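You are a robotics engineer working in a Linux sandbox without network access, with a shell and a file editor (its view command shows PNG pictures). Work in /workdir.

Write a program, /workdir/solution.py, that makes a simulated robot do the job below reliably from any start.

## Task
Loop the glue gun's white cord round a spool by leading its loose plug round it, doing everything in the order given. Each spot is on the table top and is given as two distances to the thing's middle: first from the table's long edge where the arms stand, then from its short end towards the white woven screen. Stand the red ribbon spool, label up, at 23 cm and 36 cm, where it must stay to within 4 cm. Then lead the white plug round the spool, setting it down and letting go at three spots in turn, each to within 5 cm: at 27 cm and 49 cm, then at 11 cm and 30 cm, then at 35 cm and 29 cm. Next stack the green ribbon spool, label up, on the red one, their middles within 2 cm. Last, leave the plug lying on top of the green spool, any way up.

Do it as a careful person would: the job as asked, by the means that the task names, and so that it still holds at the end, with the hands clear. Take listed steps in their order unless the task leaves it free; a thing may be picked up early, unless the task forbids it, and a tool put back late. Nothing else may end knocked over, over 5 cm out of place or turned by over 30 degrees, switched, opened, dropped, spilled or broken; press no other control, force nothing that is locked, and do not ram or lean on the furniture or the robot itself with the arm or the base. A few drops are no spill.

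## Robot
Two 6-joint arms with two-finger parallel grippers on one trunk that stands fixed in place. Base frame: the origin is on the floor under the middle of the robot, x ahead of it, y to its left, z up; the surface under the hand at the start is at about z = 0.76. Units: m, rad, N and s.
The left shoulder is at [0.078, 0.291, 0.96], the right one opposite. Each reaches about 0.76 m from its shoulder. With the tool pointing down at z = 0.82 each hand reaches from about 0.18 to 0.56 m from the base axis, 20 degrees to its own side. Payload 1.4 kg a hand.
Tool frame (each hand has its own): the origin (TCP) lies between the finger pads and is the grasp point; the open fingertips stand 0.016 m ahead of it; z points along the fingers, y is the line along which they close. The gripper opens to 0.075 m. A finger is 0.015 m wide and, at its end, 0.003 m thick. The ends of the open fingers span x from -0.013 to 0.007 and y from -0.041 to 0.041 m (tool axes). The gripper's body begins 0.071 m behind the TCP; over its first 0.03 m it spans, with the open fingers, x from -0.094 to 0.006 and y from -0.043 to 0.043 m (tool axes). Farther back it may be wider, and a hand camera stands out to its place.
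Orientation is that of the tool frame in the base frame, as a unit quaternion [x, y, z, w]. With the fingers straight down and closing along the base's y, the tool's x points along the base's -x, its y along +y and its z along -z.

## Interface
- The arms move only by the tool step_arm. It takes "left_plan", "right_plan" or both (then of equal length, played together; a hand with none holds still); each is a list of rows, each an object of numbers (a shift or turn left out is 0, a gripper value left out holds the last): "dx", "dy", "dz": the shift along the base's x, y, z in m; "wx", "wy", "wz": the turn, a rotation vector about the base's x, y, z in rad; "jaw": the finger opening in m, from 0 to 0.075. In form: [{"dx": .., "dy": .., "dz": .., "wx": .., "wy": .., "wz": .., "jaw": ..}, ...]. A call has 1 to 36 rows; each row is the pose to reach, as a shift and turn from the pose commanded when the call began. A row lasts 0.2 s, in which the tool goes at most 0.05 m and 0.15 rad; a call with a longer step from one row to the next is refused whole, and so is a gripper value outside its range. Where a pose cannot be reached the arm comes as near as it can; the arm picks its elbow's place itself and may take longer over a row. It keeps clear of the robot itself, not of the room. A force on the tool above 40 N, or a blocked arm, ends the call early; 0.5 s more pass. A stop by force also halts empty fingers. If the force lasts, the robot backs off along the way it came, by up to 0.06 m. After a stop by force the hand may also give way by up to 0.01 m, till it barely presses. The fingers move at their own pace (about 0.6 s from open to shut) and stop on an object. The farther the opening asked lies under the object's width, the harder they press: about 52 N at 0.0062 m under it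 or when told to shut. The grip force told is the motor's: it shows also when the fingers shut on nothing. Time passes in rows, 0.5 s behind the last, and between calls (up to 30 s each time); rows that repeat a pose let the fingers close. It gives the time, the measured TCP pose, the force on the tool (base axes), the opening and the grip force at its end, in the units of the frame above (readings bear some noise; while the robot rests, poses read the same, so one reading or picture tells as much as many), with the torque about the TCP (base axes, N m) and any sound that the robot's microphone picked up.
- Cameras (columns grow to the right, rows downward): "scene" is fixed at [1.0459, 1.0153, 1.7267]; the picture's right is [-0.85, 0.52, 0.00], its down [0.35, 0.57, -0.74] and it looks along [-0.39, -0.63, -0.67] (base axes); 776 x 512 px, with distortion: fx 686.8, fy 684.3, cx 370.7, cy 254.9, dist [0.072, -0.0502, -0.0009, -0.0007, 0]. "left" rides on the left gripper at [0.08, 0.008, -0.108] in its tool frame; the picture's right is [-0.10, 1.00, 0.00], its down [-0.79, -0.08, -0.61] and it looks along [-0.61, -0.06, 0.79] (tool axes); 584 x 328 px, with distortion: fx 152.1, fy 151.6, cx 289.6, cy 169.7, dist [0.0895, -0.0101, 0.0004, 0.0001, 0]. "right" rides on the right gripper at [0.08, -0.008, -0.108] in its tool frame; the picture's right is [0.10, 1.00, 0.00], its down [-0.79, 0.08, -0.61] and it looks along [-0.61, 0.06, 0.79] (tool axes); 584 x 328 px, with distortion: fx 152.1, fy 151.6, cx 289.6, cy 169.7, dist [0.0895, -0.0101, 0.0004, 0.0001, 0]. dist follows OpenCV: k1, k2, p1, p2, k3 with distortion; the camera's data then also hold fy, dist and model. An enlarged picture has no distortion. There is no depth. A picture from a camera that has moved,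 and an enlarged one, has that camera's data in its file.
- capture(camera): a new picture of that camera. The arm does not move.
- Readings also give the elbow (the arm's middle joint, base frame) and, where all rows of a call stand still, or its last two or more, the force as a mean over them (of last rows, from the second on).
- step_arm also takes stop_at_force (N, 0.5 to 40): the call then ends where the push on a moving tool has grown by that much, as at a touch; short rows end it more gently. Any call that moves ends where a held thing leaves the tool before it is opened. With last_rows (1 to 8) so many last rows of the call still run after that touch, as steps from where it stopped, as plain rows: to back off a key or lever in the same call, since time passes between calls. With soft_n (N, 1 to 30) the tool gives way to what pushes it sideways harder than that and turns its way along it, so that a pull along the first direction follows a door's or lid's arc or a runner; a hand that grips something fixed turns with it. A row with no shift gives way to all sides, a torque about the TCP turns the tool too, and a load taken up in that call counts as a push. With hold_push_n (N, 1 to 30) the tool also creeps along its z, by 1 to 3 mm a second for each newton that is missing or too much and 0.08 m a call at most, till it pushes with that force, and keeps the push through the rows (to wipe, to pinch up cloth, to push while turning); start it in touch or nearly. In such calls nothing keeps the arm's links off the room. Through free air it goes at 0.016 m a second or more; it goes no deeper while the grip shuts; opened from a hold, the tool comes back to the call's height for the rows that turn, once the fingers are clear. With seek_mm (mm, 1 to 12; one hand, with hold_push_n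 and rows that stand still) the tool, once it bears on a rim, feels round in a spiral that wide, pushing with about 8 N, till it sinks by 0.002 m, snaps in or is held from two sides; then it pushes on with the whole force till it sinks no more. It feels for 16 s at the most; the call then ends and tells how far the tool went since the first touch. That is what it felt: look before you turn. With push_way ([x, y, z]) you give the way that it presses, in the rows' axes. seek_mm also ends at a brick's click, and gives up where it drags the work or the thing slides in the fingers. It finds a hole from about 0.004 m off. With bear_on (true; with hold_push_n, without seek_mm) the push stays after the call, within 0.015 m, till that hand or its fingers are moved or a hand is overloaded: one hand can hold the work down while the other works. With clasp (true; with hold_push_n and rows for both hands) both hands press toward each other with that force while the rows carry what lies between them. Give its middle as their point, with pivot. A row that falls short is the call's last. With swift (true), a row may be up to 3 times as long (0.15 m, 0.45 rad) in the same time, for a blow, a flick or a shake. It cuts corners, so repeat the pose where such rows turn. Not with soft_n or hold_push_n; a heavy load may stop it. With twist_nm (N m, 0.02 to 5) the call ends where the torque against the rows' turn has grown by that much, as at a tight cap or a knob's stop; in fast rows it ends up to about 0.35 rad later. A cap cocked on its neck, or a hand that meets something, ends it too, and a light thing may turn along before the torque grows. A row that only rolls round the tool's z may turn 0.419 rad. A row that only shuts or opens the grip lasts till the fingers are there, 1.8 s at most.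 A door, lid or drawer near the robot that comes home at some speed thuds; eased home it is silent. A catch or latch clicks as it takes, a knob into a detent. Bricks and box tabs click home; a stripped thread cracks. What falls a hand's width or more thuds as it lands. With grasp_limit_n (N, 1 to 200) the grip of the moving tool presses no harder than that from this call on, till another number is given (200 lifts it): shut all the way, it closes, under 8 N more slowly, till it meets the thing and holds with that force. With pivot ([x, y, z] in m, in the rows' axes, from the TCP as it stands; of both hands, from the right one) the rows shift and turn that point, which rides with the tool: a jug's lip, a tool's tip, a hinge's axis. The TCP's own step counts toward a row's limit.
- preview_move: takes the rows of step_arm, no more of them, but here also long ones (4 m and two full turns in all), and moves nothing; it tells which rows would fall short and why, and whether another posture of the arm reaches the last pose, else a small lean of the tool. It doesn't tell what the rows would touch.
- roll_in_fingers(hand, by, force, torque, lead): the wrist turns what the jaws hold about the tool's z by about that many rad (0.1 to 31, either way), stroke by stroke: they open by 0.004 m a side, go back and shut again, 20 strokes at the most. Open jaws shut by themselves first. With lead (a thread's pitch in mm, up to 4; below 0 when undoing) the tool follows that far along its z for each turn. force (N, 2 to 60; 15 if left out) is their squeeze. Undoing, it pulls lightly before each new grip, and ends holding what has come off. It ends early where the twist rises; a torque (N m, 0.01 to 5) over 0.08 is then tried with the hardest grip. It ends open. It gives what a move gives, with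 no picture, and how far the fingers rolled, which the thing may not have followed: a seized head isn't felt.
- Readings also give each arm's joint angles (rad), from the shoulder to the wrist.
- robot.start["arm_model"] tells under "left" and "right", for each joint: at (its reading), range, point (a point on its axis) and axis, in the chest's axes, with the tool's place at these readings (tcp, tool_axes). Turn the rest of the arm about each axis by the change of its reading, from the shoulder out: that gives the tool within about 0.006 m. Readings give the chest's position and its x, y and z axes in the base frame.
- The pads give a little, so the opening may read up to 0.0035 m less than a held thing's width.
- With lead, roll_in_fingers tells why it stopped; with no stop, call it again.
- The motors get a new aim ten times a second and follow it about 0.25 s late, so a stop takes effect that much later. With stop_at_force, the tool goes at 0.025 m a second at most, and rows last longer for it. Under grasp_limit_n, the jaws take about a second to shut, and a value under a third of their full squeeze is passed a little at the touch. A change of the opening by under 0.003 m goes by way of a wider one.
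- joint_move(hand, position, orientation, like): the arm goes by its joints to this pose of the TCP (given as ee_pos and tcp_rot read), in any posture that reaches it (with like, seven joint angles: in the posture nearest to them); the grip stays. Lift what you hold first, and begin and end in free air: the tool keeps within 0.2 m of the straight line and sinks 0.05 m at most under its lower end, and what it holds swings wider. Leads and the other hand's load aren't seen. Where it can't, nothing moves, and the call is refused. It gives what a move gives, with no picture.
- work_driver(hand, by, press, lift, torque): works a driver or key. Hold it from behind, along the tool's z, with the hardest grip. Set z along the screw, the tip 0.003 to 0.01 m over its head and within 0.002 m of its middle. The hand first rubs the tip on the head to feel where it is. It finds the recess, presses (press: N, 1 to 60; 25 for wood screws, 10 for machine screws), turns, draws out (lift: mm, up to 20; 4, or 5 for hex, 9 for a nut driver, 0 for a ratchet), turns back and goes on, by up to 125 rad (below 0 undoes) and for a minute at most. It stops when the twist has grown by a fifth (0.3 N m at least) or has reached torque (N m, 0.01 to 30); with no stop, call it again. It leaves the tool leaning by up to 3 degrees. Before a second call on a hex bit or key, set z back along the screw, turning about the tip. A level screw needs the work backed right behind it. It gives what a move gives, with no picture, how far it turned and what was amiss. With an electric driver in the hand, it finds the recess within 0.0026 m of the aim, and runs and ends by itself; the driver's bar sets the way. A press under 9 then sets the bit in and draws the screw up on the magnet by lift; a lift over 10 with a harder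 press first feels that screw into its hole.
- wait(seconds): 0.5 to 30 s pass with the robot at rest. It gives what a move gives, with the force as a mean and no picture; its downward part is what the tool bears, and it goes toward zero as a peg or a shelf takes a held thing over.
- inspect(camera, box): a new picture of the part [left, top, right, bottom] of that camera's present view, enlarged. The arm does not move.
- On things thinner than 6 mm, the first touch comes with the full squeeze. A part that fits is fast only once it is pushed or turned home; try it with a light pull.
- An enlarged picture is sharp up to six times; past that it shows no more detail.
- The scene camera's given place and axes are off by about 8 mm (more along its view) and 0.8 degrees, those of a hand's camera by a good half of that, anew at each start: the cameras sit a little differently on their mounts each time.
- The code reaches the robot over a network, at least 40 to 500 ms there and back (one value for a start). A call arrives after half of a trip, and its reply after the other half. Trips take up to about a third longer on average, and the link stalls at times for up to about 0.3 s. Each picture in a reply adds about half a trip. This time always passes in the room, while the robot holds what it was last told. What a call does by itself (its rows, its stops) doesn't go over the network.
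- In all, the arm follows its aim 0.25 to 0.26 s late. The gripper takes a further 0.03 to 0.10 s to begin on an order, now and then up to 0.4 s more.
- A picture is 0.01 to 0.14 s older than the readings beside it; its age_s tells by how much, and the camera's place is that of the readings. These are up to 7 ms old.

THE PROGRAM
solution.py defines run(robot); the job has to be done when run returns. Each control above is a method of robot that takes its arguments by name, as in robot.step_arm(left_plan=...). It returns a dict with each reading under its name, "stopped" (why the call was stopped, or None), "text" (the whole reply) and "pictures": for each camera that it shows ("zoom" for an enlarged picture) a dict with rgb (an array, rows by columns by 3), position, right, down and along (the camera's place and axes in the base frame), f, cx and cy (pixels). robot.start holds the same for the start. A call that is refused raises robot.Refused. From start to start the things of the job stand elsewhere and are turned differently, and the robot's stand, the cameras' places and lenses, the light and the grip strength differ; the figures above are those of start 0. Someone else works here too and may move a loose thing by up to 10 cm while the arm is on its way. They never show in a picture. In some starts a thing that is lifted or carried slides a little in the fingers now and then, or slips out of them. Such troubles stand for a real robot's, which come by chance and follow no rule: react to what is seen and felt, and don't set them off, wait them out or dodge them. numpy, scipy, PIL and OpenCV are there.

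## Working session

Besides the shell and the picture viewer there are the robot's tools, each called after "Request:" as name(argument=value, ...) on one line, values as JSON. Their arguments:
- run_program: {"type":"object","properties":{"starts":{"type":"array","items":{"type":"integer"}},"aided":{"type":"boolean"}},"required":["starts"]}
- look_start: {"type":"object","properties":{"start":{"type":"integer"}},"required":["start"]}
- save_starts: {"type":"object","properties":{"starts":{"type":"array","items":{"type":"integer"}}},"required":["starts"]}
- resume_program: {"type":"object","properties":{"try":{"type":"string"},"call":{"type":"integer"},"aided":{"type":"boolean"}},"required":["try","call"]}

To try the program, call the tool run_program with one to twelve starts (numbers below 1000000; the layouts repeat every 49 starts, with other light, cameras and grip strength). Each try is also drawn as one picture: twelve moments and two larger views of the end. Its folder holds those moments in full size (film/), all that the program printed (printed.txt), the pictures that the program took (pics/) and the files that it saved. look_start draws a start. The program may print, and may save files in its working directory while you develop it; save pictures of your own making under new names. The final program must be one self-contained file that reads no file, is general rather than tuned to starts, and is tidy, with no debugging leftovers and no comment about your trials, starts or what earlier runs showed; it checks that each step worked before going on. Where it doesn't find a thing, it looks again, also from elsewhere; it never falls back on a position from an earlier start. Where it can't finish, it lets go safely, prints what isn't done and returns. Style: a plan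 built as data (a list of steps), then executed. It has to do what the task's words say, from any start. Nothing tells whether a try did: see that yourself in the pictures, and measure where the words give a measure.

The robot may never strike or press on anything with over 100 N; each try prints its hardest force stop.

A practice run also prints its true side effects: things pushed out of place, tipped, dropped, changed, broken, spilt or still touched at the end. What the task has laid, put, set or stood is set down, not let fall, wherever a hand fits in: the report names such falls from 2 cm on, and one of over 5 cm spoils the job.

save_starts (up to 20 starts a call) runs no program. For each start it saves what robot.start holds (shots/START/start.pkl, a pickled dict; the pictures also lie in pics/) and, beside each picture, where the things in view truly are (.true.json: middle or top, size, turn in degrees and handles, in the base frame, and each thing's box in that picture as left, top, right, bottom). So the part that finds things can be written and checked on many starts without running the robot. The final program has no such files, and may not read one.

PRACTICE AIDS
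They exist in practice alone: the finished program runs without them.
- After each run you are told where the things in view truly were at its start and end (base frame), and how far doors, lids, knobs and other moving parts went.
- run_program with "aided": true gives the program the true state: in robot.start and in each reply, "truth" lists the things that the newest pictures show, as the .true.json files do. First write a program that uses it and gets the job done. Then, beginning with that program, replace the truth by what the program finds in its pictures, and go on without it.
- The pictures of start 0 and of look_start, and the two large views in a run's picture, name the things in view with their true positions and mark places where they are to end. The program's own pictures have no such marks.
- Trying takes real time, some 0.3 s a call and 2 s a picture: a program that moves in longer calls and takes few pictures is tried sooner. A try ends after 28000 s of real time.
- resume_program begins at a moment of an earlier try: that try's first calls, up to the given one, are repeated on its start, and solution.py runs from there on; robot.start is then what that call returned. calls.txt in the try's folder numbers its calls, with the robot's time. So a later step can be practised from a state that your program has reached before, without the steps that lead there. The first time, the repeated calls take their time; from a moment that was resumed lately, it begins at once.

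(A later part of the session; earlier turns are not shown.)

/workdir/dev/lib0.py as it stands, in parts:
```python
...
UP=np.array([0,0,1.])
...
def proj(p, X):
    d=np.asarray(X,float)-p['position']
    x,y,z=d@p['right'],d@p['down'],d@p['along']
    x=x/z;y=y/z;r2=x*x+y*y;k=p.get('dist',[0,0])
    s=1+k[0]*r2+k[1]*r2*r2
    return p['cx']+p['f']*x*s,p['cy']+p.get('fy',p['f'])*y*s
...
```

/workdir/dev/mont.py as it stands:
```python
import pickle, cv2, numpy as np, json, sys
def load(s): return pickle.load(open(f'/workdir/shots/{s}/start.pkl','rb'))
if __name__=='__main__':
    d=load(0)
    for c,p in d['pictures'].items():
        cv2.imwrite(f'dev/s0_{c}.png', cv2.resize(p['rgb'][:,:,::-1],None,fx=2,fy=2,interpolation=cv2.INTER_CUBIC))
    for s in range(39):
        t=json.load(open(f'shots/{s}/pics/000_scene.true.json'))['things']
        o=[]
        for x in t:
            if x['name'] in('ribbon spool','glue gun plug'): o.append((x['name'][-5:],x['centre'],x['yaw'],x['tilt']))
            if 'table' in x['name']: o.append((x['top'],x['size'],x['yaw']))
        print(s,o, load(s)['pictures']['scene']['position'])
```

Request:
run_program(starts=[0])

```text
start 0: the program ran to its end; ended at 9 s after 11 calls; force stops 0; side effects: none; picture: runs/006_start0/film.png
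truly, at the start (base frame, m): ribbon spool middle [0.499, -0.042, 0.777], turned 89.0 degrees; craft table far end top [0.55, 0.23, 0.76], turned 0.0 degrees; glue gun plug middle [0.61, -0.019, 0.78], turned 156.0 degrees; craft table top [0.66, -0.5, 0.76], turned 0.0 degrees; ribbon spool middle [0.334, -0.108, 0.777], turned 39.0 degrees; small wooden block middle [0.33, -0.33, 0.765], turned 0.0 degrees; craft adhesive tube middle [0.52, -0.23, 0.771], turned 90.0 degrees; small wooden block middle [0.25, -0.33, 0.765], turned 0.0 degrees; small wooden block middle [0.41, -0.33, 0.765], turned 0.0 degrees; adhesive tube cap middle [0.582, -0.23, 0.779], turned 90.0 degrees; wooden plaque middle [0.55, -0.33, 0.767], turned 0.0 degrees; small wooden block middle [0.45, -0.41, 0.765], turned 0.0 degrees; candle holder middle [0.318, -0.506, 0.822], turned 0.0 degrees; round glass plate middle [0.32, -0.51, 0.762], turned 0.0 degrees; wooden slat middle [0.723, -0.13, 0.773], turned 90.0 degrees
truly, at the end (base frame, m): ribbon spool middle [0.499, -0.042, 0.777], turned 89.0 degrees; craft table far end top [0.55, 0.23, 0.76], turned 0.0 degrees; glue gun plug middle [0.61, -0.019, 0.78], turned 156.0 degrees; craft table top [0.66, -0.5, 0.76], turned 0.0 degrees; ribbon spool middle [0.334, -0.108, 0.777], turned 39.0 degrees; small wooden block middle [0.33, -0.33, 0.765], turned 0.0 degrees; craft adhesive tube middle [0.52, -0.23, 0.771], turned 90.0 degrees; small wooden block middle [0.25, -0.33, 0.765], turned 0.0 degrees; small wooden block middle [0.41, -0.33, 0.765], turned 0.0 degrees; adhesive tube cap middle [0.582, -0.23, 0.779], turned 90.0 degrees; wooden plaque middle [0.55, -0.33, 0.767], turned 0.0 degrees; small wooden block middle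 [0.45, -0.41, 0.765], turned 0.0 degrees; candle holder middle [0.318, -0.506, 0.822], turned 0.0 degrees; metal disc middle [0.743, 0.414, 0.762], turned 0.0 degrees; loaded glue stick middle [0.833, 0.12, 0.918], slid to 0.0 (shut 0.0, open 0.134); round glass plate middle [0.32, -0.51, 0.762], turned 0.0 degrees
truly, parts that move: loaded glue stick slides from 0 (shut) to 134 (open) mm: 0 at the start, 0 to 0 on the way, 0 at the end
left t 2.0 err [-0.1  0.   2.1] rot [ 0.3 -0.3  0.1] F [-4.1, 0.2, -0.1] op 0.075 None
3.453998327255249 time_s: 2.0
left_ee_pos: [0.3999, 0.2, 0.9021]
left_tcp_rot: [-0.001, 1.0, 0.003, 0.003]
left_ft_force: [-4.1, 0.2, -0.1]
left_moment: [0.0, 0.02, 0.03]
left_opening: 0.075
left_grasp_force: 0.1
left_joint angles: [0.258, 0.506, 0.0, 1.497, 1.133, 1.58, 0.26]
left_elbow: [0.2028, 0.2621, 1.1909]
right_ee_pos: [0.3186, -0.1052, 0.9581]
right_tcp_rot: [-0.002, 1.0, 0.002, 0.007]
right_ft_force: [0.1, -0.2, -0.1]
right_moment: [0.02, -0.02, -0.03]
right_opening: 0.075
right_grasp_force: 0.1
right_joint angles: [0.574, 0.326, 0.0, 1.527, 1.274, 1.576, 0.571]
right_elbow: [0.1481, -0.2431, 1.21]
left joints allow a turn about the tool's z of: [2.443, -1.745]
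chest position: [0.0, 0.0001, 0.96]
chest axes: [[1.0, 0.0, 0.0], [0.0, 1.0, 0.0], [0.0, 0.0, 1.0]] ['stopped', 'text', 'time_s', 'left_ee_pos', 'left_tcp_rot', 'left_ft_force', 'left_moment', 'left_opening', 'left_grasp_force', 'left_joint angles', 'left_elbow', 'right_ee_pos', 'right_tcp_rot', 'right_ft_force', 'right_moment', 'right_opening', 'right_grasp_force', 'right_joint angles', 'right_elbow', "left joints allow a turn about the tool's z of", 'chest position', 'chest axes', 'pictures'] []
left t 3.0 err [-0.3 -0.5 -0.4] rot [-0.1  0.  -0.1] F [-4.1, 1.5, -0.3] op 0.075 None
left t 4.0 err [-0.1  0.  -0.3] rot [-0.1  0.  -0.1] F [-2.9, -0.4, -0.8] op 0.075 None
left t 5.0 err [-0.1  0.  -0.3] rot [-0.1  0.  -0.1] F [-3.7, 0.6, -1.3] op 0.075 None
1.3788466453552246 3.21 times; it has an f, cx and cy of its own ['stopped', 'text', '3.21 times; it has an f, cx and cy of its own', 'pictures']
left t 7.3 err [ 1.9  0.8 -2.5] rot [0.3 0.6 1. ] F [2.2, 0.0, 0.6] op 0.0306 None
0.9574151039123535 taken ['stopped', 'text', 'taken', 'pictures']
2.76 times; it has an f, cx and cy of its own
left hand would fall short: row 1 (row 1: joint 4 at its end (1 is at the shoulder); short by 0.194 m and 0.0 rad; no clear posture reaches the last pose from here)
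['stopped', 'text', 'time_s', 'left_ee_pos', 'left_tcp_rot', 'left_ft_force', 'left_mean force', 'left_moment', 'left_opening', 'left_grasp_force', 'left_joint angles', 'left_elbow', 'right_ee_pos', 'right_tcp_rot', 'right_ft_force', 'right_mean force', 'right_moment', 'right_opening', 'right_grasp_force', 'right_joint angles', 'right_elbow', 'chest position', 'chest axes', 'pictures']
done
```

```bash
cd /workdir; ls runs/006_start0/pics; python3 -c "
import cv2,glob,numpy as np
fs=sorted(f for f in glob.glob('runs/006_start0/pics/*.png') if '000_' not in f)
ims=[cv2.imread(f) for f in fs]
print([i.shape for i in ims])
ims=[cv2.resize(i,(776,int(776*i.shape[0]/i.shape[1]))) for i in ims]
ims=[np.pad(i,((0,520-i.shape[0]),(0,0),(0,0))) for i in ims]
cv2.imwrite('dev/a.png',np.vstack([np.hstack(ims[:2]),np.hstack(ims[2:])]))"; cat runs/006_start0/pics/00[1-9]*.json
```

```text
000_left.json
000_left.png
000_right.json
000_right.png
000_scene.json
000_scene.png
005_zoom.json
005_zoom.png
008_zoom.json
008_zoom.png
009_left.json
009_left.png
010_zoom.json
010_zoom.png
[(513, 776, 3), (513, 776, 3), (328, 584, 3), (327, 584, 3)]
{"position": [1.0459, 1.0153, 1.7267], "right": [-0.8524, 0.5228, 0.0], "down": [0.3507, 0.5718, -0.7417], "along": [-0.3878, -0.6323, -0.6707], "f": 2203.7, "cx": 176.5, "cy": 483.8, "age_s": 0.096}{"position": [1.0459, 1.0153, 1.7267], "right": [-0.8524, 0.5228, 0.0], "down": [0.3507, 0.5718, -0.7417], "along": [-0.3878, -0.6323, -0.6707], "f": 2203.7, "cx": 176.5, "cy": 483.8, "age_s": 0.095}{"position": [0.3512, 0.2615, 1.0058], "right": [0.761, 0.6488, -0.0073], "down": [0.5192, -0.6023, 0.6063], "along": [0.3889, -0.4652, -0.7952], "f": 152.1, "cx": 289.6, "cy": 169.7, "fy": 151.6, "dist": [0.0895, -0.0101, 0.0004, 0.0001, 0], "model": "radial",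 "age_s": 0.027}
```

View /workdir/dev/a.png

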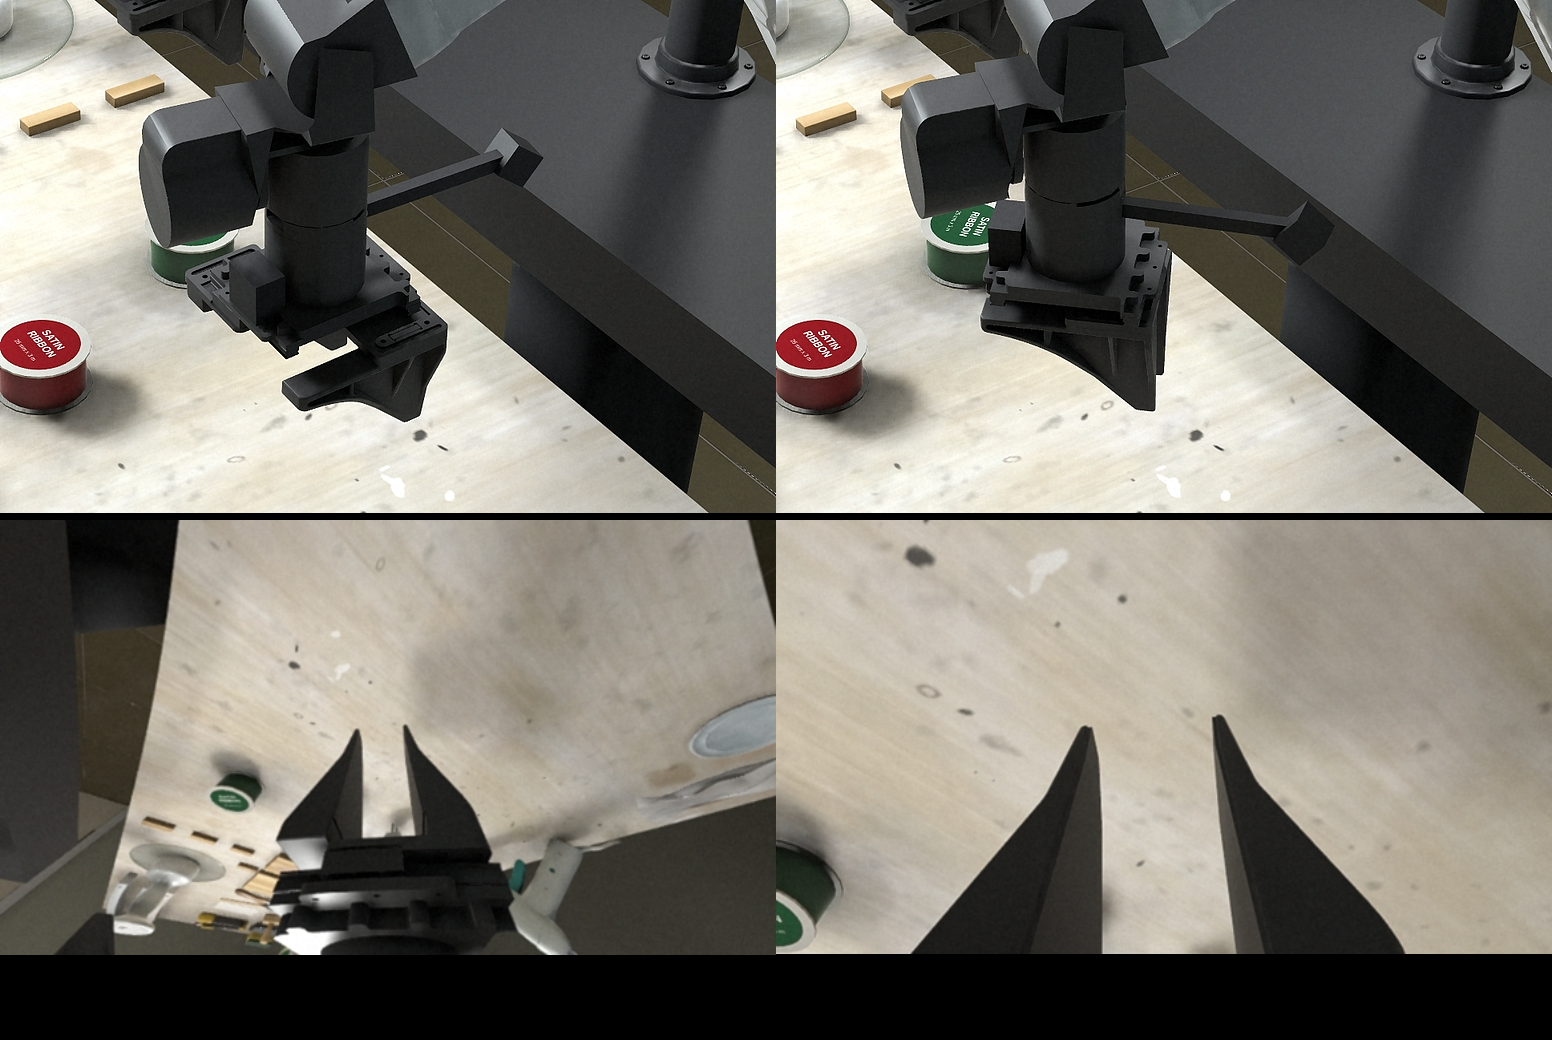

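```bash
cd /workdir; cat > dev/lib1.py <<'E'
class Arm:
    """Closed-form reach model of one arm, taken from the robot's own description."""
    def __init__(self, model, chest):
        pts = np.array(model['point'])[[0, 1, 3, 4, 5, 6]] + chest
        axes = np.array(model['axis'])[[0, 1, 3, 4, 5, 6]]
        tcp, rot = np.array(model['tcp']) + chest, np.array(model['tool_axes']).T
        wrist = pts[5] + axes[5] * np.dot(pts[4] - pts[5], axes[5])
        self.base = np.r_[pts[0, :2], pts[1, 2]]
        self.stand_off = np.linalg.norm(pts[1] - self.base)
        self.links = [np.linalg.norm(b - a) for a, b in ((pts[1], pts[2]), (pts[2], pts[3]), (pts[3], wrist))]
        self.wrist = rot.T @ (wrist - tcp)
        now = self.angles(tcp, rot)[0]
        limits = np.array(model['range'])[[1, 3, 4, 5, 6]] - np.array(model['at'])[[1, 3, 4, 5, 6], None]
        self.limits = limits + now[:, None]
        self.limits[3:] = np.diff(limits[3:]) / 2 * [-1, 1]

    def angles(self, pos, rot):
        """Shoulder, elbow, wrist pitch, wrist yaw and roll for tool poses, and the reach to spare."""
        z, x = rot[..., 2], rot[..., 0]
        w = pos + rot @ self.wrist - self.base
        radius = np.hypot(w[..., 0], w[..., 1])
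        out = w * [1, 1, 0] / radius[..., None]
        side = np.cross(UP, out)
        pitch = np.arctan2((z * out).sum(-1), -z[..., 2])
        yaw = np.arcsin(np.clip((z * side).sum(-1), -1, 1))
        back = -(out * np.cos(pitch)[..., None] + UP * np.sin(pitch)[..., None])
        roll = np.arctan2((np.cross(back, x) * z).sum(-1), (back * x).sum(-1))
        upper, fore, hand = self.links
        r = radius - self.stand_off - hand * np.sin(pitch)
        h = w[..., 2] + hand * np.cos(pitch)
        span = np.hypot(r, h)
        bend = np.arccos(np.clip((span ** 2 - upper ** 2 - fore ** 2) / (2 * upper * fore), -1, 1))
        shoulder = np.arctan2(r, h) - np.arctan2(fore * np.sin(bend), upper + fore * np.cos(bend))
        return np.stack([shoulder, bend, np.pi - pitch - shoulder - bend, yaw, roll], -1), np.minimum(upper + fore - span, r - 0.14)

    def reaches(self, pos, rot, spare=0.006, slack=0.1):
        q, room = self.angles(pos, rot)
        return (room > spare) & ((q > self.limits[:, 0] + slack) & (q < self.limits[:, 1] - slack)).all(-1)
E
cat > dev/reach.py <<'E'
exec(open('/workdir/dev/lib0.py').read()); exec(open('/workdir/dev/lib1.py').read())
from mont import *
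d=load(0)
arms={h:Arm(d['arm_model'][h],np.array(d['chest position'])) for h in('left','right')}
for h,a in arms.items(): print(a.base,a.stand_off,a.links,a.wrist,np.degrees(a.limits).round().tolist())
t,az,ro=np.meshgrid(np.radians(np.arange(0,72,2)),np.radians(np.arange(-180,180,5)),np.radians(np.arange(-180,180,5)),indexing='ij')
R=(Rot.from_euler('ZYZ',np.c_[az.ravel(),np.pi-t.ravel(),ro.ravel()])).as_matrix()
t=t.ravel()
for s in range(49):
    T=json.load(open(f'/workdir/shots/{s}/pics/000_scene.true.json'))['things']
    pl=[x for x in T if x['name']=='glue gun plug'][0]
    C=np.array(pl['centre']); C[2]=0.789; y=np.radians(pl['yaw']); a=np.array([np.cos(y),np.sin(y),0])
    out=[]
    for h,arm in arms.items():
        P=C-R@np.array([-0.003,0,0.008])
        ok=arm.reaches(P,R)
        cam=(P+R@np.array([0.08,0,-0.108]))[:,2]-0.017
        tip=np.min([(P+R@np.array([x,yy,0.016]))[:,2] for x in(-0.013,0.007) for yy in(-0.031,0.031)],0)
        body=np.min([(P+R@np.array([x,yy,-0.071]))[:,2] for x in(-0.094,0.006) for yy in(-0.06,0.06)],0)
        ok&=(cam>0.772)&(tip>0.764)&(body>0.79)
        mis=np.degrees(np.arccos(np.clip(np.abs(R[:,:,1]@a),0,1)))
        cost=np.where(ok,mis+0.3*np.degrees(t),1e9); i=cost.argmin()
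        out.append((h[0],round(mis[i]),round(np.degrees(t[i])),round(cam[i]-0.76,3).item()) if ok.any() else None)
    print(s,C[:2],pl['yaw'],out)
E
cd dev; python3 reach.py
```

```text
[0.06   0.3001 0.96  ] 0.019990497742677627 [np.float64(0.2639910225746323), np.float64(0.2522085446609611), np.float64(0.07399697428913228)] [-4.39468311e-02  2.27499483e-05 -1.66298112e-01] [[-88.0, 118.0], [-12.0, 161.0], [-74.0, 102.0], [-88.0, 88.0], [-118.0, 118.0]]
[ 0.06   -0.2999  0.96  ] 0.020026232796010315 [np.float64(0.26397049077501067), np.float64(0.2522888424009274), np.float64(0.07402979822918815)] [-4.39239417e-02  3.18351715e-05 -1.66282118e-01] [[-88.0, 118.0], [-12.0, 161.0], [-74.0, 102.0], [-88.0, 88.0], [-118.0, 118.0]]
0 [ 0.61  -0.019] 156.0 [('l', 25, 24, 0.127), ('r', 1, 38, 0.052)]
1 [ 0.653 -0.094] 67.0 [('l', 16, 56, 0.012), ('r', 2, 44, 0.038)]
2 [ 0.708 -0.009] -27.0 [('l', 55, 58, 0.013), ('r', 20, 56, 0.012)]
3 [ 0.61  -0.086] -109.0 [('l', 1, 46, 0.033), ('r', 1, 30, 0.071)]
4 [ 0.58  -0.019] -122.0 [('l', 2, 30, 0.071), ('r', 6, 20, 0.148)]
5 [ 0.612 -0.088] 106.0 [('l', 13, 52, 0.02), ('r', 1, 26, 0.08)]
6 [ 0.634 -0.002] -72.0 [('l', 3, 52, 0.018), ('r', 2, 38, 0.052)]
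7 [ 0.634 -0.006] -10.0 [('l', 21, 34, 0.146), ('r', 5, 54, 0.013)]
8 [0.58  0.034] -15.0 [('l', 12, 12, 0.134), ('r', 0, 40, 0.048)]
9 [ 0.514 -0.052] 66.0 [('l', 1, 22, 0.088), ('r', 1, 6, 0.119)]
10 [ 0.614 -0.102] -78.0 [('l', 14, 54, 0.014), ('r', 3, 24, 0.084)]
11 [ 0.611 -0.067] 5.0 [('l', 8, 54, 0.013), ('r', 12, 16, 0.141)]
12 [ 0.641 -0.007] -8.0 [('l', 23, 34, 0.144), ('r', 8, 54, 0.014)]
13 [ 0.6   -0.055] 53.0 [('l', 2, 38, 0.052), ('r', 2, 30, 0.154)]
14 [ 0.685 -0.003] -133.0 [('l', 2, 54, 0.013), ('r', 27, 56, 0.015)]
15 [ 0.658 -0.046] 23.0 [('l', 10, 54, 0.013), ('r', 29, 30, 0.102)]
16 [0.715 0.026] 167.0 [('l', 43, 58, 0.013), None]
17 [ 0.725 -0.005] -110.0 [None, None]
18 [ 0.551 -0.002] 128.0 [('l', 6, 14, 0.143), ('r', 2, 22, 0.088)]
19 [ 0.63  -0.003] 81.0 [('l', 1, 40, 0.048), ('r', 1, 46, 0.033)]
20 [ 0.624 -0.013] -138.0 [('l', 2, 40, 0.048), ('r', 20, 26, 0.144)]
21 [ 0.595 -0.018] -50.0 [('l', 15, 26, 0.148), ('r', 0, 30, 0.071)]
22 [ 0.577 -0.016] 112.0 [('l', 2, 42, 0.043), ('r', 2, 26, 0.08)]
23 [0.71  0.029] -123.0 [('l', 3, 54, 0.013), None]
24 [ 0.499 -0.08 ] -51.0 [('l', 11, 12, 0.134), ('r', 1, 2, 0.125)]
25 [0.7   0.026] 140.0 [('l', 31, 58, 0.013), ('r', 25, 58, 0.013)]
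26 [0.648 0.004] -36.0 [('l', 29, 32, 0.141), ('r', 1, 46, 0.033)]
27 [ 0.701 -0.018] 157.0 [('l', 51, 58, 0.013), ('r', 18, 54, 0.015)]
28 [ 0.663 -0.013] 166.0 [('l', 32, 36, 0.134), ('r', 9, 54, 0.013)]
29 [ 0.562 -0.021] -151.0 [('l', 1, 28, 0.075), ('r', 12, 12, 0.121)]
30 [0.664 0.049] -5.0 [('l', 24, 30, 0.139), ('r', 21, 56, 0.012)]
31 [ 0.694 -0.06 ] -109.0 [None, ('r', 7, 52, 0.018)]
32 [ 0.61  -0.101] 14.0 [('l', 8, 54, 0.014), ('r', 13, 14, 0.135)]
33 [ 0.679 -0.016] 24.0 [('l', 13, 54, 0.014), ('r', 38, 36, 0.106)]
34 [0.624 0.032] 19.0 [('l', 1, 44, 0.038), ('r', 28, 28, 0.131)]
35 [ 0.704 -0.02 ] -109.0 [('l', 26, 58, 0.013), ('r', 18, 56, 0.012)]
36 [ 0.658 -0.016] -17.0 [('l', 33, 34, 0.131), ('r', 6, 52, 0.018)]
37 [0.549 0.037] 92.0 [('l', 2, 18, 0.097), ('r', 2, 30, 0.071)]
38 [ 0.624 -0.039] 99.0 [('l', 1, 54, 0.013), ('r', 1, 34, 0.062)]
39 [0.611 0.042] 162.0 [('l', 18, 18, 0.125), ('r', 2, 48, 0.028)]
40 [ 0.654 -0.1  ] -28.0 [('l', 51, 58, 0.013), ('r', 2, 42, 0.043)]
41 [0.682 0.038] -57.0 [('l', 14, 54, 0.014), ('r', 13, 54, 0.015)]
42 [0.52  0.027] 172.0 [('l', 2, 0, 0.128), ('r', 2, 24, 0.084)]
43 [ 0.675 -0.026] -41.0 [('l', 33, 58, 0.013), ('r', 1, 50, 0.023)]
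44 [ 0.633 -0.018] 123.0 [('l', 14, 52, 0.019), ('r', 2, 36, 0.057)]
45 [ 0.61  -0.012] -23.0 [('l', 24, 24, 0.132), ('r', 2, 38, 0.052)]
46 [ 0.539 -0.005] -172.0 [('l', 2, 26, 0.08), ('r', 4, 6, 0.135)]
47 [ 0.591 -0.055] -149.0 [('l', 1, 40, 0.048), ('r', 13, 14, 0.135)]
48 [0.646 0.033] -146.0 [('l', 1, 42, 0.043), ('r', 35, 34, 0.124)]
```

```bash
cd /workdir; cat > dev/lib2.py <<'E'
def tool_rot(bearing, pitch, yaw, roll):
    """Tool orientation from the arm's bearing and its three wrist angles (all zero: down, camera to the robot)."""
    angles = np.stack(np.broadcast_arrays(bearing, -pitch, yaw), -1)
    lean = Rot.from_euler('ZYX', angles.reshape(-1, 3)).as_matrix().reshape(angles.shape + (3,))
    spin = Rot.from_rotvec(np.reshape(roll, (-1, 1)) * UP).as_matrix().reshape(np.shape(roll) + (3, 3))
    return lean @ np.diag([-1., 1, -1]) @ spin

def wrist_angles(arm, pos, rot):
    q = arm.angles(pos, rot)[0]
    w = pos + rot @ arm.wrist - arm.base
    z = rot[..., 2]
    b = np.arctan2(w[..., 1], w[..., 0])
    pitch = np.arctan2(z[..., 0] * np.cos(b) + z[..., 1] * np.sin(b), -z[..., 2])
    return np.stack([b, pitch, q[..., 3], q[..., 4]], -1)

def rz(a):
    return Rot.from_rotvec(np.multiply.outer(a, UP)).as_matrix()

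class Bot:
    def __init__(s, robot):
        s.r = robot; s.last = robot.start; s.f = open('log.txt', 'w')
        s.arms = {h: Arm(robot.start['arm_model'][h], np.array(robot.start['chest position'])) for h in ('left', 'right')}
        s.data = []
    def log(s, *a):
        print(*a, file=s.f); s.f.flush()
    def pose(s, h):
        return np.array(s.last[h + '_ee_pos']), Rot.from_quat(s.last[h + '_tcp_rot']).as_matrix()
    def path(s, h, poses, jaw=None, step=0.03, hold=1, **kw):
        arm = s.arms[h]; way = []
        p0, R0 = s.pose(h)
        for p1, R1 in poses:
            a0, a1 = wrist_angles(arm, p0, R0), wrist_angles(arm, np.asarray(p1), R1)
            fine = np.linspace(0, 1, 21)
            rs = Rot.from_matrix(tool_rot(*(a0 + np.outer(fine, a1 - a0)).T))
            turn = (rs[1:] * rs[:-1].inv()).magnitude().max() * 20
            n = int(max(1, np.ceil(max(np.linalg.norm(p1 - p0) / step, turn / 0.12))))
            way += [(p0 + (p1 - p0) * i / n, tool_rot(*(a0 + (a1 - a0) * i / n))) for i in range(1, n + 1)]
            p0, R0 = np.asarray(p1), R1
        way += [way[-1]] * hold
        p0, R0 = s.pose(h)
        while way:
            rows = []
            for p, R in way[:36]:
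                w = Rot.from_matrix(R @ R0.T).as_rotvec()
                if np.linalg.norm(w) > 2.8: break
                rows.append(dict(zip(('dx', 'dy', 'dz', 'wx', 'wy', 'wz'), map(float, np.r_[p - p0, w]))))
                if jaw is not None: rows[-1]['jaw'] = jaw
            s.last = s.r.step_arm(**{h + '_plan': rows}, **kw)
            p0, R0 = way[len(rows) - 1]; way = way[len(rows):]
            if s.last['stopped']: break
        p, R = poses[-1]; p1, R1 = s.pose(h)
        s.log(h, 't', s.last['time_s'], 'to', np.round(p, 3), 'err', np.round((p1 - p) * 1000, 1), np.round(np.degrees(Rot.from_matrix(R1 @ R.T).as_rotvec()), 1), 'F', s.last[h + '_ft_force'], 'op', s.last[h + '_opening'], s.last[h + '_grasp_force'], s.last['stopped'], s.last.get('sound', ''))
    def go(s, h, p, R, **kw): s.path(h, [(np.asarray(p, float), R)], **kw)
    def settle(s, h, p, R, tol=0.0015, **kw):
        for i in range(3):
            s.go(h, p, R, **kw)
            if np.linalg.norm(s.pose(h)[0] - p) < tol: break
    def jaw(s, h, w, **kw):
        s.last = s.r.step_arm(**{h + '_plan': [{'jaw': w}] * 2}, **kw)
        s.log(h, 'jaw', w, s.last[h + '_opening'], s.last[h + '_grasp_force'], s.last['stopped'])
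    def truth(s):
        r = s.r.capture(camera='scene'); s.scene = r['pictures']['scene']
        s.T = r['truth']
        s.log('   TRUTH', [(t['name'][-5:], t['centre'], t['yaw'], t['tilt']) for t in s.T if t['name'] in ('ribbon spool', 'glue gun plug')])
        return s.T
    def zoom(s, cam, X, half, tag=''):
        if cam == 'scene': p = s.r.start['pictures']['scene']
        else:
            P, R = s.pose(cam); p = dict(s.r.start['pictures'][cam]); P0 = np.array(s.r.start[cam + '_ee_pos']); R0 = Rot.from_quat(s.r.start[cam + '_tcp_rot']).as_matrix()
            for k in ('right', 'down', 'along'): p[k] = R @ R0.T @ p[k]
            p['position'] = P + R @ R0.T @ (p['position'] - P0)
        u, v = proj(p, X); H, W = p['rgb'].shape[:2]
        hv = min(p['f'] * half / ((X - p['position']) @ p['along']), H / 2 - 1); hu = hv * W / H
        u = np.clip(u, hu, W - hu); v = np.clip(v, hv, H - hv)
        r = s.r.inspect(camera=cam, box=[int(u - hu), int(v - hv), int(u + hu), int(v + hv)])
        s.data.append(dict(cam=cam, tag=tag, pic=r['pictures']['zoom'], truth=r.get('truth'), pose=None if cam == 'scene' else s.pose(cam), opening=None if cam == 'scene' else s.last[cam + '_opening']))
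        return r
E
cat > dev/exp1.py <<'E'
t_, az_, ro_ = np.meshgrid(np.radians(np.arange(0, 66, 2)), np.radians(np.arange(-180, 180, 6)), np.radians(np.arange(-180, 180, 6)), indexing='ij')
ALL = Rot.from_euler('ZYZ', np.c_[az_.ravel(), np.pi - t_.ravel(), ro_.ravel()]).as_matrix(); TILT = t_.ravel()
PARK = {'left': np.array([0.24, 0.40, 0.98]), 'right': np.array([0.24, -0.40, 1.0])}
def park(b, h):
    p, R = b.pose(h)
    if p[2] < 0.9: b.go(h, [p[0], p[1], 0.9], R)
    b.go(h, PARK[h], tool_rot(0, 0, 0, 0), jaw=0.075, step=0.04)
def move_spool(b, A, B):
    best = None
    for h, arm in b.arms.items():
        for t in np.radians(np.arange(0, 46, 3)):
            out = []
            for P in (A, B):
                br = np.arctan2(*(P - arm.base)[1::-1]); R = tool_rot(br, t, 0, 0)
                out.append(R if arm.reaches(P, R, 0.012) and arm.reaches(P + [0, 0, 0.06], R) else None)
            if all(o is not None for o in out):
                if best is None or t < best[0]: best = (t, h, out)
                break
    t, h, (Ra, Rb) = best; b.log('SPOOL', h, np.degrees(t))
    park(b, 'left' if h == 'right' else 'right')
    up = np.array([0, 0, 0.06])
    b.settle(h, A + up, Ra, jaw=0.075); b.zoom(h, A + [0, 0, 0.015], 0.08, 'spool')
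    b.settle(h, A + up * 0.6, Ra); b.zoom(h, A + [0, 0, 0.015], 0.06, 'spool')
    back = np.cross(Ra[:, 1], UP) * -0.03
    b.path(h, [(A + back + up * 0.5, Ra), (A + back, Ra), (A, Ra)], step=0.01); b.settle(h, A, Ra)
    b.jaw(h, 0.0, grasp_limit_n=20); b.zoom(h, A + [0, 0, 0.015], 0.06, 'spoolheld'); b.truth()
    z = max(A[2], B[2]) + 0.045
    b.path(h, [(np.r_[A[:2], z], Ra), (np.r_[B[:2], z], Rb), (B + [0, 0, 0.012], Rb)], step=0.02); b.settle(h, B + [0, 0, 0.012], Rb)
    b.truth(); b.zoom(h, B + [0, 0, 0.015], 0.06, 'spoolheld')
    b.go(h, B - [0, 0, 0.002], Rb, step=0.005)
    b.jaw(h, 0.075); b.go(h, B + up, Rb, step=0.015); b.truth()
def grasp_plug(b, C, a, goal, want):
    best = None
    for h, arm in b.arms.items():
        R = ALL; P = C - R @ np.array([-0.003, 0, 0.006])
        ok = arm.reaches(P, R)
        cam = (P + R @ np.array([0.08, 0, -0.108]))[:, 2] - 0.017
        tip = np.min([(P + R @ np.array([x, y, 0.016]))[:, 2] for x in (-0.013, 0.007) for y in (-0.031, 0.031)], 0)
        body = np.min([(P + R @ np.array([x, y, -0.071]))[:, 2] for x in (-0.094, 0.006) for y in (-0.06, 0.06)], 0)
        ok &= (cam > 0.772) & (tip > 0.764) & (body > 0.79)
        mis = np.degrees(np.arccos(np.clip(np.abs(R[:, :, 1] @ a), 0, 1)))
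        cost = np.where(ok, mis + 0.3 * np.degrees(TILT), 1e9)
        for i in np.argsort(cost)[:150]:
            if cost[i] > 1e8: break
            th = want + np.radians(np.arange(-90, 91, 10)); Rp = rz(th) @ R[i]
            good = arm.reaches(goal - Rp @ np.array([-0.003, 0, 0.006]), Rp)
            c = cost[i] + np.where(good, 0.25 * np.degrees(np.abs(th - want)), 1e9); j = c.argmin()
            if best is None or c[j] < best[0]: best = (c[j], h, P[i], R[i], th[j], Rp[j], mis[i], np.degrees(TILT[i]))
    return best
def wrap(a): return (a + np.pi) % (2 * np.pi) - np.pi
def move_plug(b, goal, trail, via):
    t = [t for t in b.truth() if t['name'] == 'glue gun plug'][0]
    C = np.array(t['centre']); y = np.radians(t['yaw'])
    C[2] += 0.008 * np.cos(np.radians(t['tilt']))
    a = np.array([np.cos(y), np.sin(y), 0])
    b.zoom('scene', C, 0.07, 'plug')
    G = goal + [0, 0, C[2] - 0.76]
    c, h, P, R, th, Rp, mis, tilt = grasp_plug(b, C, a, G, wrap(trail - y - np.pi / 2))
    b.log('PLUG', h, 'cost', c, 'mis', mis, 'tilt', tilt, 'turn', np.degrees(th), 'want', np.degrees(wrap(trail - y - np.pi / 2)))
    park(b, 'left' if h == 'right' else 'right')
    p, R0 = b.pose(h)
    if p[2] < 0.87: b.go(h, [p[0], p[1], 0.87], R0)
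    pre = P - R[:, 2] * 0.04 + [0, 0, 0.035]
    b.settle(h, pre, R, jaw=0.06); b.zoom(h, C, 0.07, 'plug')
    b.go(h, P - R[:, 2] * 0.03, R, step=0.015); b.settle(h, P - R[:, 2] * 0.03, R); b.zoom(h, C, 0.05, 'plug')
    b.go(h, P, R, step=0.01); b.settle(h, P, R)
    b.jaw(h, 0.0, grasp_limit_n=30); b.zoom(h, C, 0.05, 'plugheld'); b.truth()
    Pg = G - Rp @ np.array([-0.003, 0, 0.006]); lift = np.array([0, 0, 0.012])
    pts = [P + lift] + [np.r_[v, max(P[2], Pg[2]) + 0.012] for v in via] + [Pg + lift]
    b.path(h, [(q, rz(th * i / (len(pts) - 1)) @ R) for i, q in enumerate(pts)], step=0.02); b.settle(h, Pg + lift, Rp)
    b.go(h, Pg - [0, 0, 0.001], Rp, step=0.005); b.truth()
    b.jaw(h, 0.06); b.go(h, Pg - Rp[:, 2] * 0.04 + [0, 0, 0.035], Rp, step=0.015); b.zoom(h, G, 0.07, 'plugfree'); b.truth()
def run(robot):
    b = Bot(robot)
    try:
        T = b.truth(); far = [t for t in T if t['name'] == 'craft table far end'][0]['top']
        corner = np.array([far[0] - 0.35, far[1] + 0.22, 0.76])
        spot = lambda a, c: corner + [a, -c, 0]
        sp = sorted([np.array(t['centre']) for t in T if t['name'] == 'ribbon spool'], key=lambda c: -c[0])
        S = spot(0.23, 0.36)
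        move_spool(b, sp[0] + [0, 0, 0.006], S + [0, 0, 0.023])
        move_plug(b, spot(0.27, 0.49), np.radians(0), [])
        move_plug(b, spot(0.11, 0.30), np.radians(-60), [S[:2] + [-0.06, -0.11], S[:2] + [-0.12, -0.04]])
        move_plug(b, spot(0.35, 0.29), np.radians(-170), [S[:2] + [-0.06, 0.11], S[:2] + [0.04, 0.11]])
        sp = sorted([np.array(t['centre']) for t in b.T if t['name'] == 'ribbon spool'], key=lambda c: np.linalg.norm(c - S))
        move_spool(b, sp[1] + [0, 0, 0.006], sp[0] + [0, 0, 0.04])
        move_plug(b, sp[0] + [0, 0, 0.051], np.radians(90), [S[:2] + [0.09, 0.06]])
        park(b, 'left'); park(b, 'right'); b.truth(); b.zoom('scene', S, 0.15, 'end')
    finally:
        pickle.dump(b.data, open('data.pkl', 'wb'))
E
cat dev/lib0.py dev/lib1.py dev/lib2.py dev/exp1.py > solution.py; cat > dev/t.py <<'E'
exec(open('/workdir/solution.py').read())
from mont import *
d=load(0); a=Arm(d['arm_model']['left'],np.array(d['chest position']))
R=tool_rot(0.3,0.4,0.5,0.6); p=np.array([0.4,0.2,0.85]); w=wrist_angles(a,p,R); print(w, np.abs(tool_rot(*w)-R).max())
E
cd dev; python3 t.py
```

```text
[-0.52221483 -0.14576032  0.61465852 -0.37197923] 6.661338147750939e-16
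```

Request:
run_program(starts=[0], aided=true)

```text
start 0: the program ran to its end; ended at 183 s after 165 calls; force stops 0; side effects: none; picture: runs/007_start0/film.png
truly, at the start (base frame, m): ribbon spool middle [0.499, -0.042, 0.777], turned 89.0 degrees; craft table far end top [0.55, 0.23, 0.76], turned 0.0 degrees; glue gun plug middle [0.61, -0.019, 0.78], turned 156.0 degrees; craft table top [0.66, -0.5, 0.76], turned 0.0 degrees; ribbon spool middle [0.334, -0.108, 0.777], turned 39.0 degrees; small wooden block middle [0.33, -0.33, 0.765], turned 0.0 degrees; craft adhesive tube middle [0.52, -0.23, 0.771], turned 90.0 degrees; small wooden block middle [0.25, -0.33, 0.765], turned 0.0 degrees; small wooden block middle [0.41, -0.33, 0.765], turned 0.0 degrees; adhesive tube cap middle [0.582, -0.23, 0.779], turned 90.0 degrees; wooden plaque middle [0.55, -0.33, 0.767], turned 0.0 degrees; small wooden block middle [0.45, -0.41, 0.765], turned 0.0 degrees; candle holder middle [0.318, -0.506, 0.822], turned 0.0 degrees; round glass plate middle [0.32, -0.51, 0.762], turned 0.0 degrees; wooden slat middle [0.723, -0.13, 0.773], turned 90.0 degrees
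truly, at the end (base frame, m): ribbon spool middle [0.265, 0.156, 0.777], turned 110.0 degrees; craft table far end top [0.55, 0.23, 0.76], turned 0.0 degrees; glue gun plug middle [0.279, 0.138, 0.811], turned -134.0 degrees; craft table top [0.66, -0.5, 0.76], turned 0.0 degrees; ribbon spool middle [0.363, -0.127, 0.777], turned 30.0 degrees; candle holder middle [0.318, -0.506, 0.822], turned 0.0 degrees; small wooden block middle [0.25, -0.33, 0.765], turned 0.0 degrees; small wooden block middle [0.33, -0.33, 0.765], turned 0.0 degrees; round glass plate middle [0.32, -0.51, 0.762], turned 0.0 degrees; small wooden block middle [0.41, -0.33, 0.765], turned 0.0 degrees; small wooden block middle [0.45, -0.41, 0.765], turned 0.0 degrees; square base board middle [0.545, -0.47, 0.766], turned 0.0 degrees; wooden plaque middle [0.55, -0.33, 0.767], turned 0.0 degrees; craft adhesive tube middle [0.52, -0.23, 0.771], turned 90.0 degrees; adhesive tube cap middle [0.582, -0.23, 0.779], turned 90.0 degrees
truly, parts that move: glue gun stand turns from 0 (shut) to 120 (open) degrees: -0 at the start, -0 to -0 on the way, -0 at the end; glue gun trigger turns from 0 (shut) to 20 (open) degrees: -0 at the start, -0 to -0 on the way, -0 at the end; loaded glue stick slides from 0 (shut) to 134 (open) mm: 0 at the start, 0 to 0 on the way, 0 at the end
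```

```bash
cd /workdir; cut -c1-170 runs/007_start0/log.txt | grep -v "^left t\|^right t" ; head -24 runs/007_start0/log.txt | cut -c1-150
```

```text
   TRUTH [('spool', [0.499, -0.042, 0.777], 89.0, 0), (' plug', [0.61, -0.019, 0.78], 156.0, 1), ('spool', [0.334, -0.108, 0.777], 39.0, 0)]
SPOOL right 18.0
right jaw 0.0 0.0 7.3 None
   TRUTH [('spool', [0.411, -0.021, 0.777], 85.0, 0), (' plug', [0.61, -0.019, 0.78], 156.0, 1), ('spool', [0.334, -0.108, 0.777], 39.0, 0)]
   TRUTH [('spool', [0.411, -0.021, 0.777], 85.0, 0), (' plug', [0.61, -0.019, 0.78], 156.0, 1), ('spool', [0.334, -0.108, 0.777], 39.0, 0)]
right jaw 0.075 0.0747 0.0 None
   TRUTH [('spool', [0.411, -0.021, 0.777], 85.0, 0), (' plug', [0.61, -0.019, 0.78], 156.0, 1), ('spool', [0.334, -0.108, 0.777], 39.0, 0)]
   TRUTH [('spool', [0.411, -0.021, 0.777], 85.0, 0), (' plug', [0.61, -0.019, 0.78], 156.0, 1), ('spool', [0.334, -0.108, 0.777], 39.0, 0)]
PLUG right cost 23.9 mis 0.0 tilt 38.0 turn 64.00000000000004 want 114.00000000000003
right jaw 0.0 0.0295 30.1 None
   TRUTH [('spool', [0.411, -0.021, 0.777], 85.0, 0), (' plug', [0.61, -0.019, 0.781], 156.0, 4), ('spool', [0.334, -0.108, 0.777], 39.0, 0)]
   TRUTH [('spool', [0.411, -0.021, 0.777], 85.0, 0), (' plug', [0.464, -0.039, 0.793], -139.0, 6), ('spool', [0.334, -0.108, 0.777], 39.0, 0)]
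right jaw 0.06 0.0604 0.0 None
   TRUTH [('spool', [0.41, -0.021, 0.777], 85.0, 0), (' plug', [0.484, -0.046, 0.781], -146.0, 5), ('spool', [0.334, -0.108, 0.777], 39.0, 0)]
   TRUTH [('spool', [0.41, -0.021, 0.777], 85.0, 0), (' plug', [0.484, -0.046, 0.781], -146.0, 5), ('spool', [0.334, -0.108, 0.777], 39.0, 0)]
PLUG right cost 4.4999999999997655 mis 1.999999999999765 tilt 0.0 turn 5.999999999999994 want -4.000000000000005
right jaw 0.0 0.0293 30.2 None
   TRUTH [('spool', [0.41, -0.021, 0.777], 85.0, 0), (' plug', [0.498, -0.076, 0.781], -148.0, 6), ('spool', [0.334, -0.108, 0.777], 39.0, 0)]
   TRUTH [('spool', [0.28, 0.157, 0.777], 97.0, 0), (' plug', [0.335, 0.113, 0.787], -139.0, 6), ('spool', [0.334, -0.108, 0.777], 39.0, 0)]
right jaw 0.06 0.06 0.0 None
   TRUTH [('spool', [0.28, 0.157, 0.777], 97.0, 0), (' plug', [0.394, 0.094, 0.78], -175.0, 1), ('spool', [0.334, -0.108, 0.777], 39.0, 0)]
   TRUTH [('spool', [0.28, 0.157, 0.777], 97.0, 0), (' plug', [0.394, 0.094, 0.78], -175.0, 1), ('spool', [0.334, -0.108, 0.777], 39.0, 0)]
PLUG left cost 10.999999999998806 mis 0.9999999999988067 tilt 0.0 turn -45.00000000000001 want -85.0
left jaw 0.0 0.0296 30.3 None
   TRUTH [('spool', [0.28, 0.157, 0.777], 97.0, 0), (' plug', [0.397, 0.094, 0.781], -175.0, 1), ('spool', [0.334, -0.108, 0.777], 39.0, 0)]
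   TRUTH [('spool', [0.28, 0.157, 0.777], 97.0, 0), (' plug', [0.547, 0.16, 0.783], 141.0, 1), ('spool', [0.334, -0.108, 0.777], 39.0, 0)]
left jaw 0.06 0.0604 0.1 None
   TRUTH [('spool', [0.28, 0.157, 0.777], 97.0, 0), (' plug', [0.549, 0.161, 0.78], 143.0, 3), ('spool', [0.334, -0.108, 0.777], 39.0, 0)]
SPOOL left 6.000000000000001
left jaw 0.0 0.0585 19.6 None
   TRUTH [('spool', [0.28, 0.157, 0.777], 97.0, 0), (' plug', [0.549, 0.161, 0.78], 143.0, 3), ('spool', [0.354, -0.133, 0.777], 41.0, 0)]
   TRUTH [('spool', [0.28, 0.157, 0.777], 97.0, 0), (' plug', [0.549, 0.161, 0.78], 143.0, 3), ('spool', [0.363, -0.127, 0.777], 30.0, 0)]
left jaw 0.075 0.075 0.1 None
   TRUTH [('spool', [0.28, 0.157, 0.777], 97.0, 0), (' plug', [0.549, 0.161, 0.78], 143.0, 3), ('spool', [0.363, -0.127, 0.777], 30.0, 0)]
   TRUTH [('spool', [0.28, 0.157, 0.777], 97.0, 0), (' plug', [0.549, 0.161, 0.78], 143.0, 3), ('spool', [0.363, -0.127, 0.777], 30.0, 0)]
PLUG left cost 0.9999999999991713 mis 0.9999999999991713 tilt 0.0 turn -143.0 want -143.0
left jaw 0.0 0.0293 30.1 None
   TRUTH [('spool', [0.28, 0.157, 0.777], 97.0, 0), (' plug', [0.547, 0.162, 0.785], 144.0, 5), ('spool', [0.363, -0.127, 0.777], 30.0, 0)]
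   TRUTH [('spool', [0.263, 0.161, 0.777], 112.0, 0), (' plug', [0.282, 0.168, 0.842], 1.0, 7), ('spool', [0.363, -0.127, 0.777], 30.0, 0)]
left jaw 0.06 0.0604 0.0 None
   TRUTH [('spool', [0.265, 0.156, 0.777], 110.0, 0), (' plug', [0.279, 0.138, 0.811], -134.0, 96), ('spool', [0.363, -0.127, 0.777], 30.0, 0)]
   TRUTH [('spool', [0.265, 0.156, 0.777], 110.0, 0), (' plug', [0.279, 0.138, 0.811], -134.0, 96), ('spool', [0.363, -0.127, 0.777], 30.0, 0)]
   TRUTH [('spool', [0.499, -0.042, 0.777], 89.0, 0), (' plug', [0.61, -0.019, 0.78], 156.0, 1), ('spool', [0.334, -0.108, 0.777], 39.0, 0)]
SPOOL right 18.0
left t 2.4 to [0.24 0.4  0.98] err [0.9 1.1 2.8] [ 1.  -0.2  0.1] F [-1.0, -1.2, 0.6] op 0.075 0.1 None 
right t 4.8 to [ 0.499 -0.042  0.843] err [-2.3  0.   3.2] [ 0.  -0.4 -0.4] F [-5.5, -3.0, -0.1] op 0.075 0.1 None 
right t 5.8 to [ 0.499 -0.042  0.843] err [2.1 1.7 1.7] [ 0.  -0.2  0.1] F [-8.4, -5.5, -0.7] op 0.075 0.1 None 
right t 6.8 to [ 0.499 -0.042  0.843] err [-0.6 -0.6 -3.7] [-0.3  0.3  0.1] F [2.6, 0.6, 0.5] op 0.075 0.1 None 
right t 7.9 to [ 0.499 -0.042  0.819] err [2.8 0.7 7.3] [ 0.4 -0.6  0. ] F [0.6, 0.5, 1.3] op 0.075 0.0 None 
right t 8.9 to [ 0.499 -0.042  0.819] err [-0.8 -0.6 -2.1] [0.  0.2 0.1] F [-1.5, 0.7, 1.1] op 0.075 0.0 None 
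right t 9.9 to [ 0.499 -0.042  0.819] err [-0.9 -0.9 -2.4] [-0.1  0.3  0.1] F [-6.2, -3.2, 0.4] op 0.075 0.1 None 
right t 12.8 to [ 0.499 -0.042  0.783] err [ 0.3  0.6 -0.1] [ 0.2 -0.3  0.1] F [-5.7, -3.6, 0.3] op 0.075 0.0 None 
right t 13.8 to [ 0.499 -0.042  0.783] err [0.3 0.4 0.3] [ 0.1  0.  -0. ] F [-5.9, -3.1, 0.9] op 0.075 0.1 None 
right jaw 0.0 0.0 7.3 None
   TRUTH [('spool', [0.411, -0.021, 0.777], 85.0, 0), (' plug', [0.61, -0.019, 0.78], 156.0, 1), ('spool', [0.334, -0.108, 0.777], 39.0, 0)]
right t 21.9 to [0.43  0.09  0.795] err [0.2 0.6 2.8] [-0.3  0.1 -0.3] F [0.1, 1.0, 1.9] op 0.0 7.4 None 
right t 22.9 to [0.43  0.09  0.795] err [ -2.6  -3.7 -10.7] [-0.8  0.6 -0.2] F [2.8, 1.9, -0.1] op 0.0 6.7 None 
right t 23.9 to [0.43  0.09  0.795] err [-0.1 -0.4 -3. ] [-0.2  0.3 -0. ] F [-1.2, -1.5, -1.0] op 0.0 7.2 None 
right t 24.9 to [0.43  0.09  0.795] err [ 0.5 -0.5 -1.9] [-0.2  0.1  0.1] F [2.6, 1.9, -1.9] op 0.0 6.7 None 
   TRUTH [('spool', [0.411, -0.021, 0.777], 85.0, 0), (' plug', [0.61, -0.019, 0.78], 156.0, 1), ('spool', [0.334, -0.108, 0.777], 39.0, 0)]
right t 26.6 to [0.43  0.09  0.781] err [0.1 0.7 2.6] [ 0.1 -0.2  0.1] F [6.7, 6.3, 0.8] op 0.0 6.6 None 
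right jaw 0.075 0.0747 0.0 None
right t 29.6 to [0.43  0.09  0.843] err [1.2 2.4 3.6] [ 0.8 -0.3  0.1] F [-0.4, -0.5, -0.2] op 0.0747 0.1 None 
   TRUTH [('spool', [0.411, -0.021, 0.777], 85.0, 0), (' plug', [0.61, -0.019, 0.78], 156.0, 1), ('spool', [0.334, -0.108, 0.777], 39.0, 0)]
   TRUTH [('spool', [0.411, -0.021, 0.777], 85.0, 0), (' plug', [0.61, -0.019, 0.78], 156.0, 1), ('spool', [0.334, -0.108, 0.777], 39.0, 0)]
PLUG right cost 23.9 mis 0.0 tilt 38.0 turn 64.00000000000004 want 114.00000000000003
```

View /workdir/runs/007_start0/film.png

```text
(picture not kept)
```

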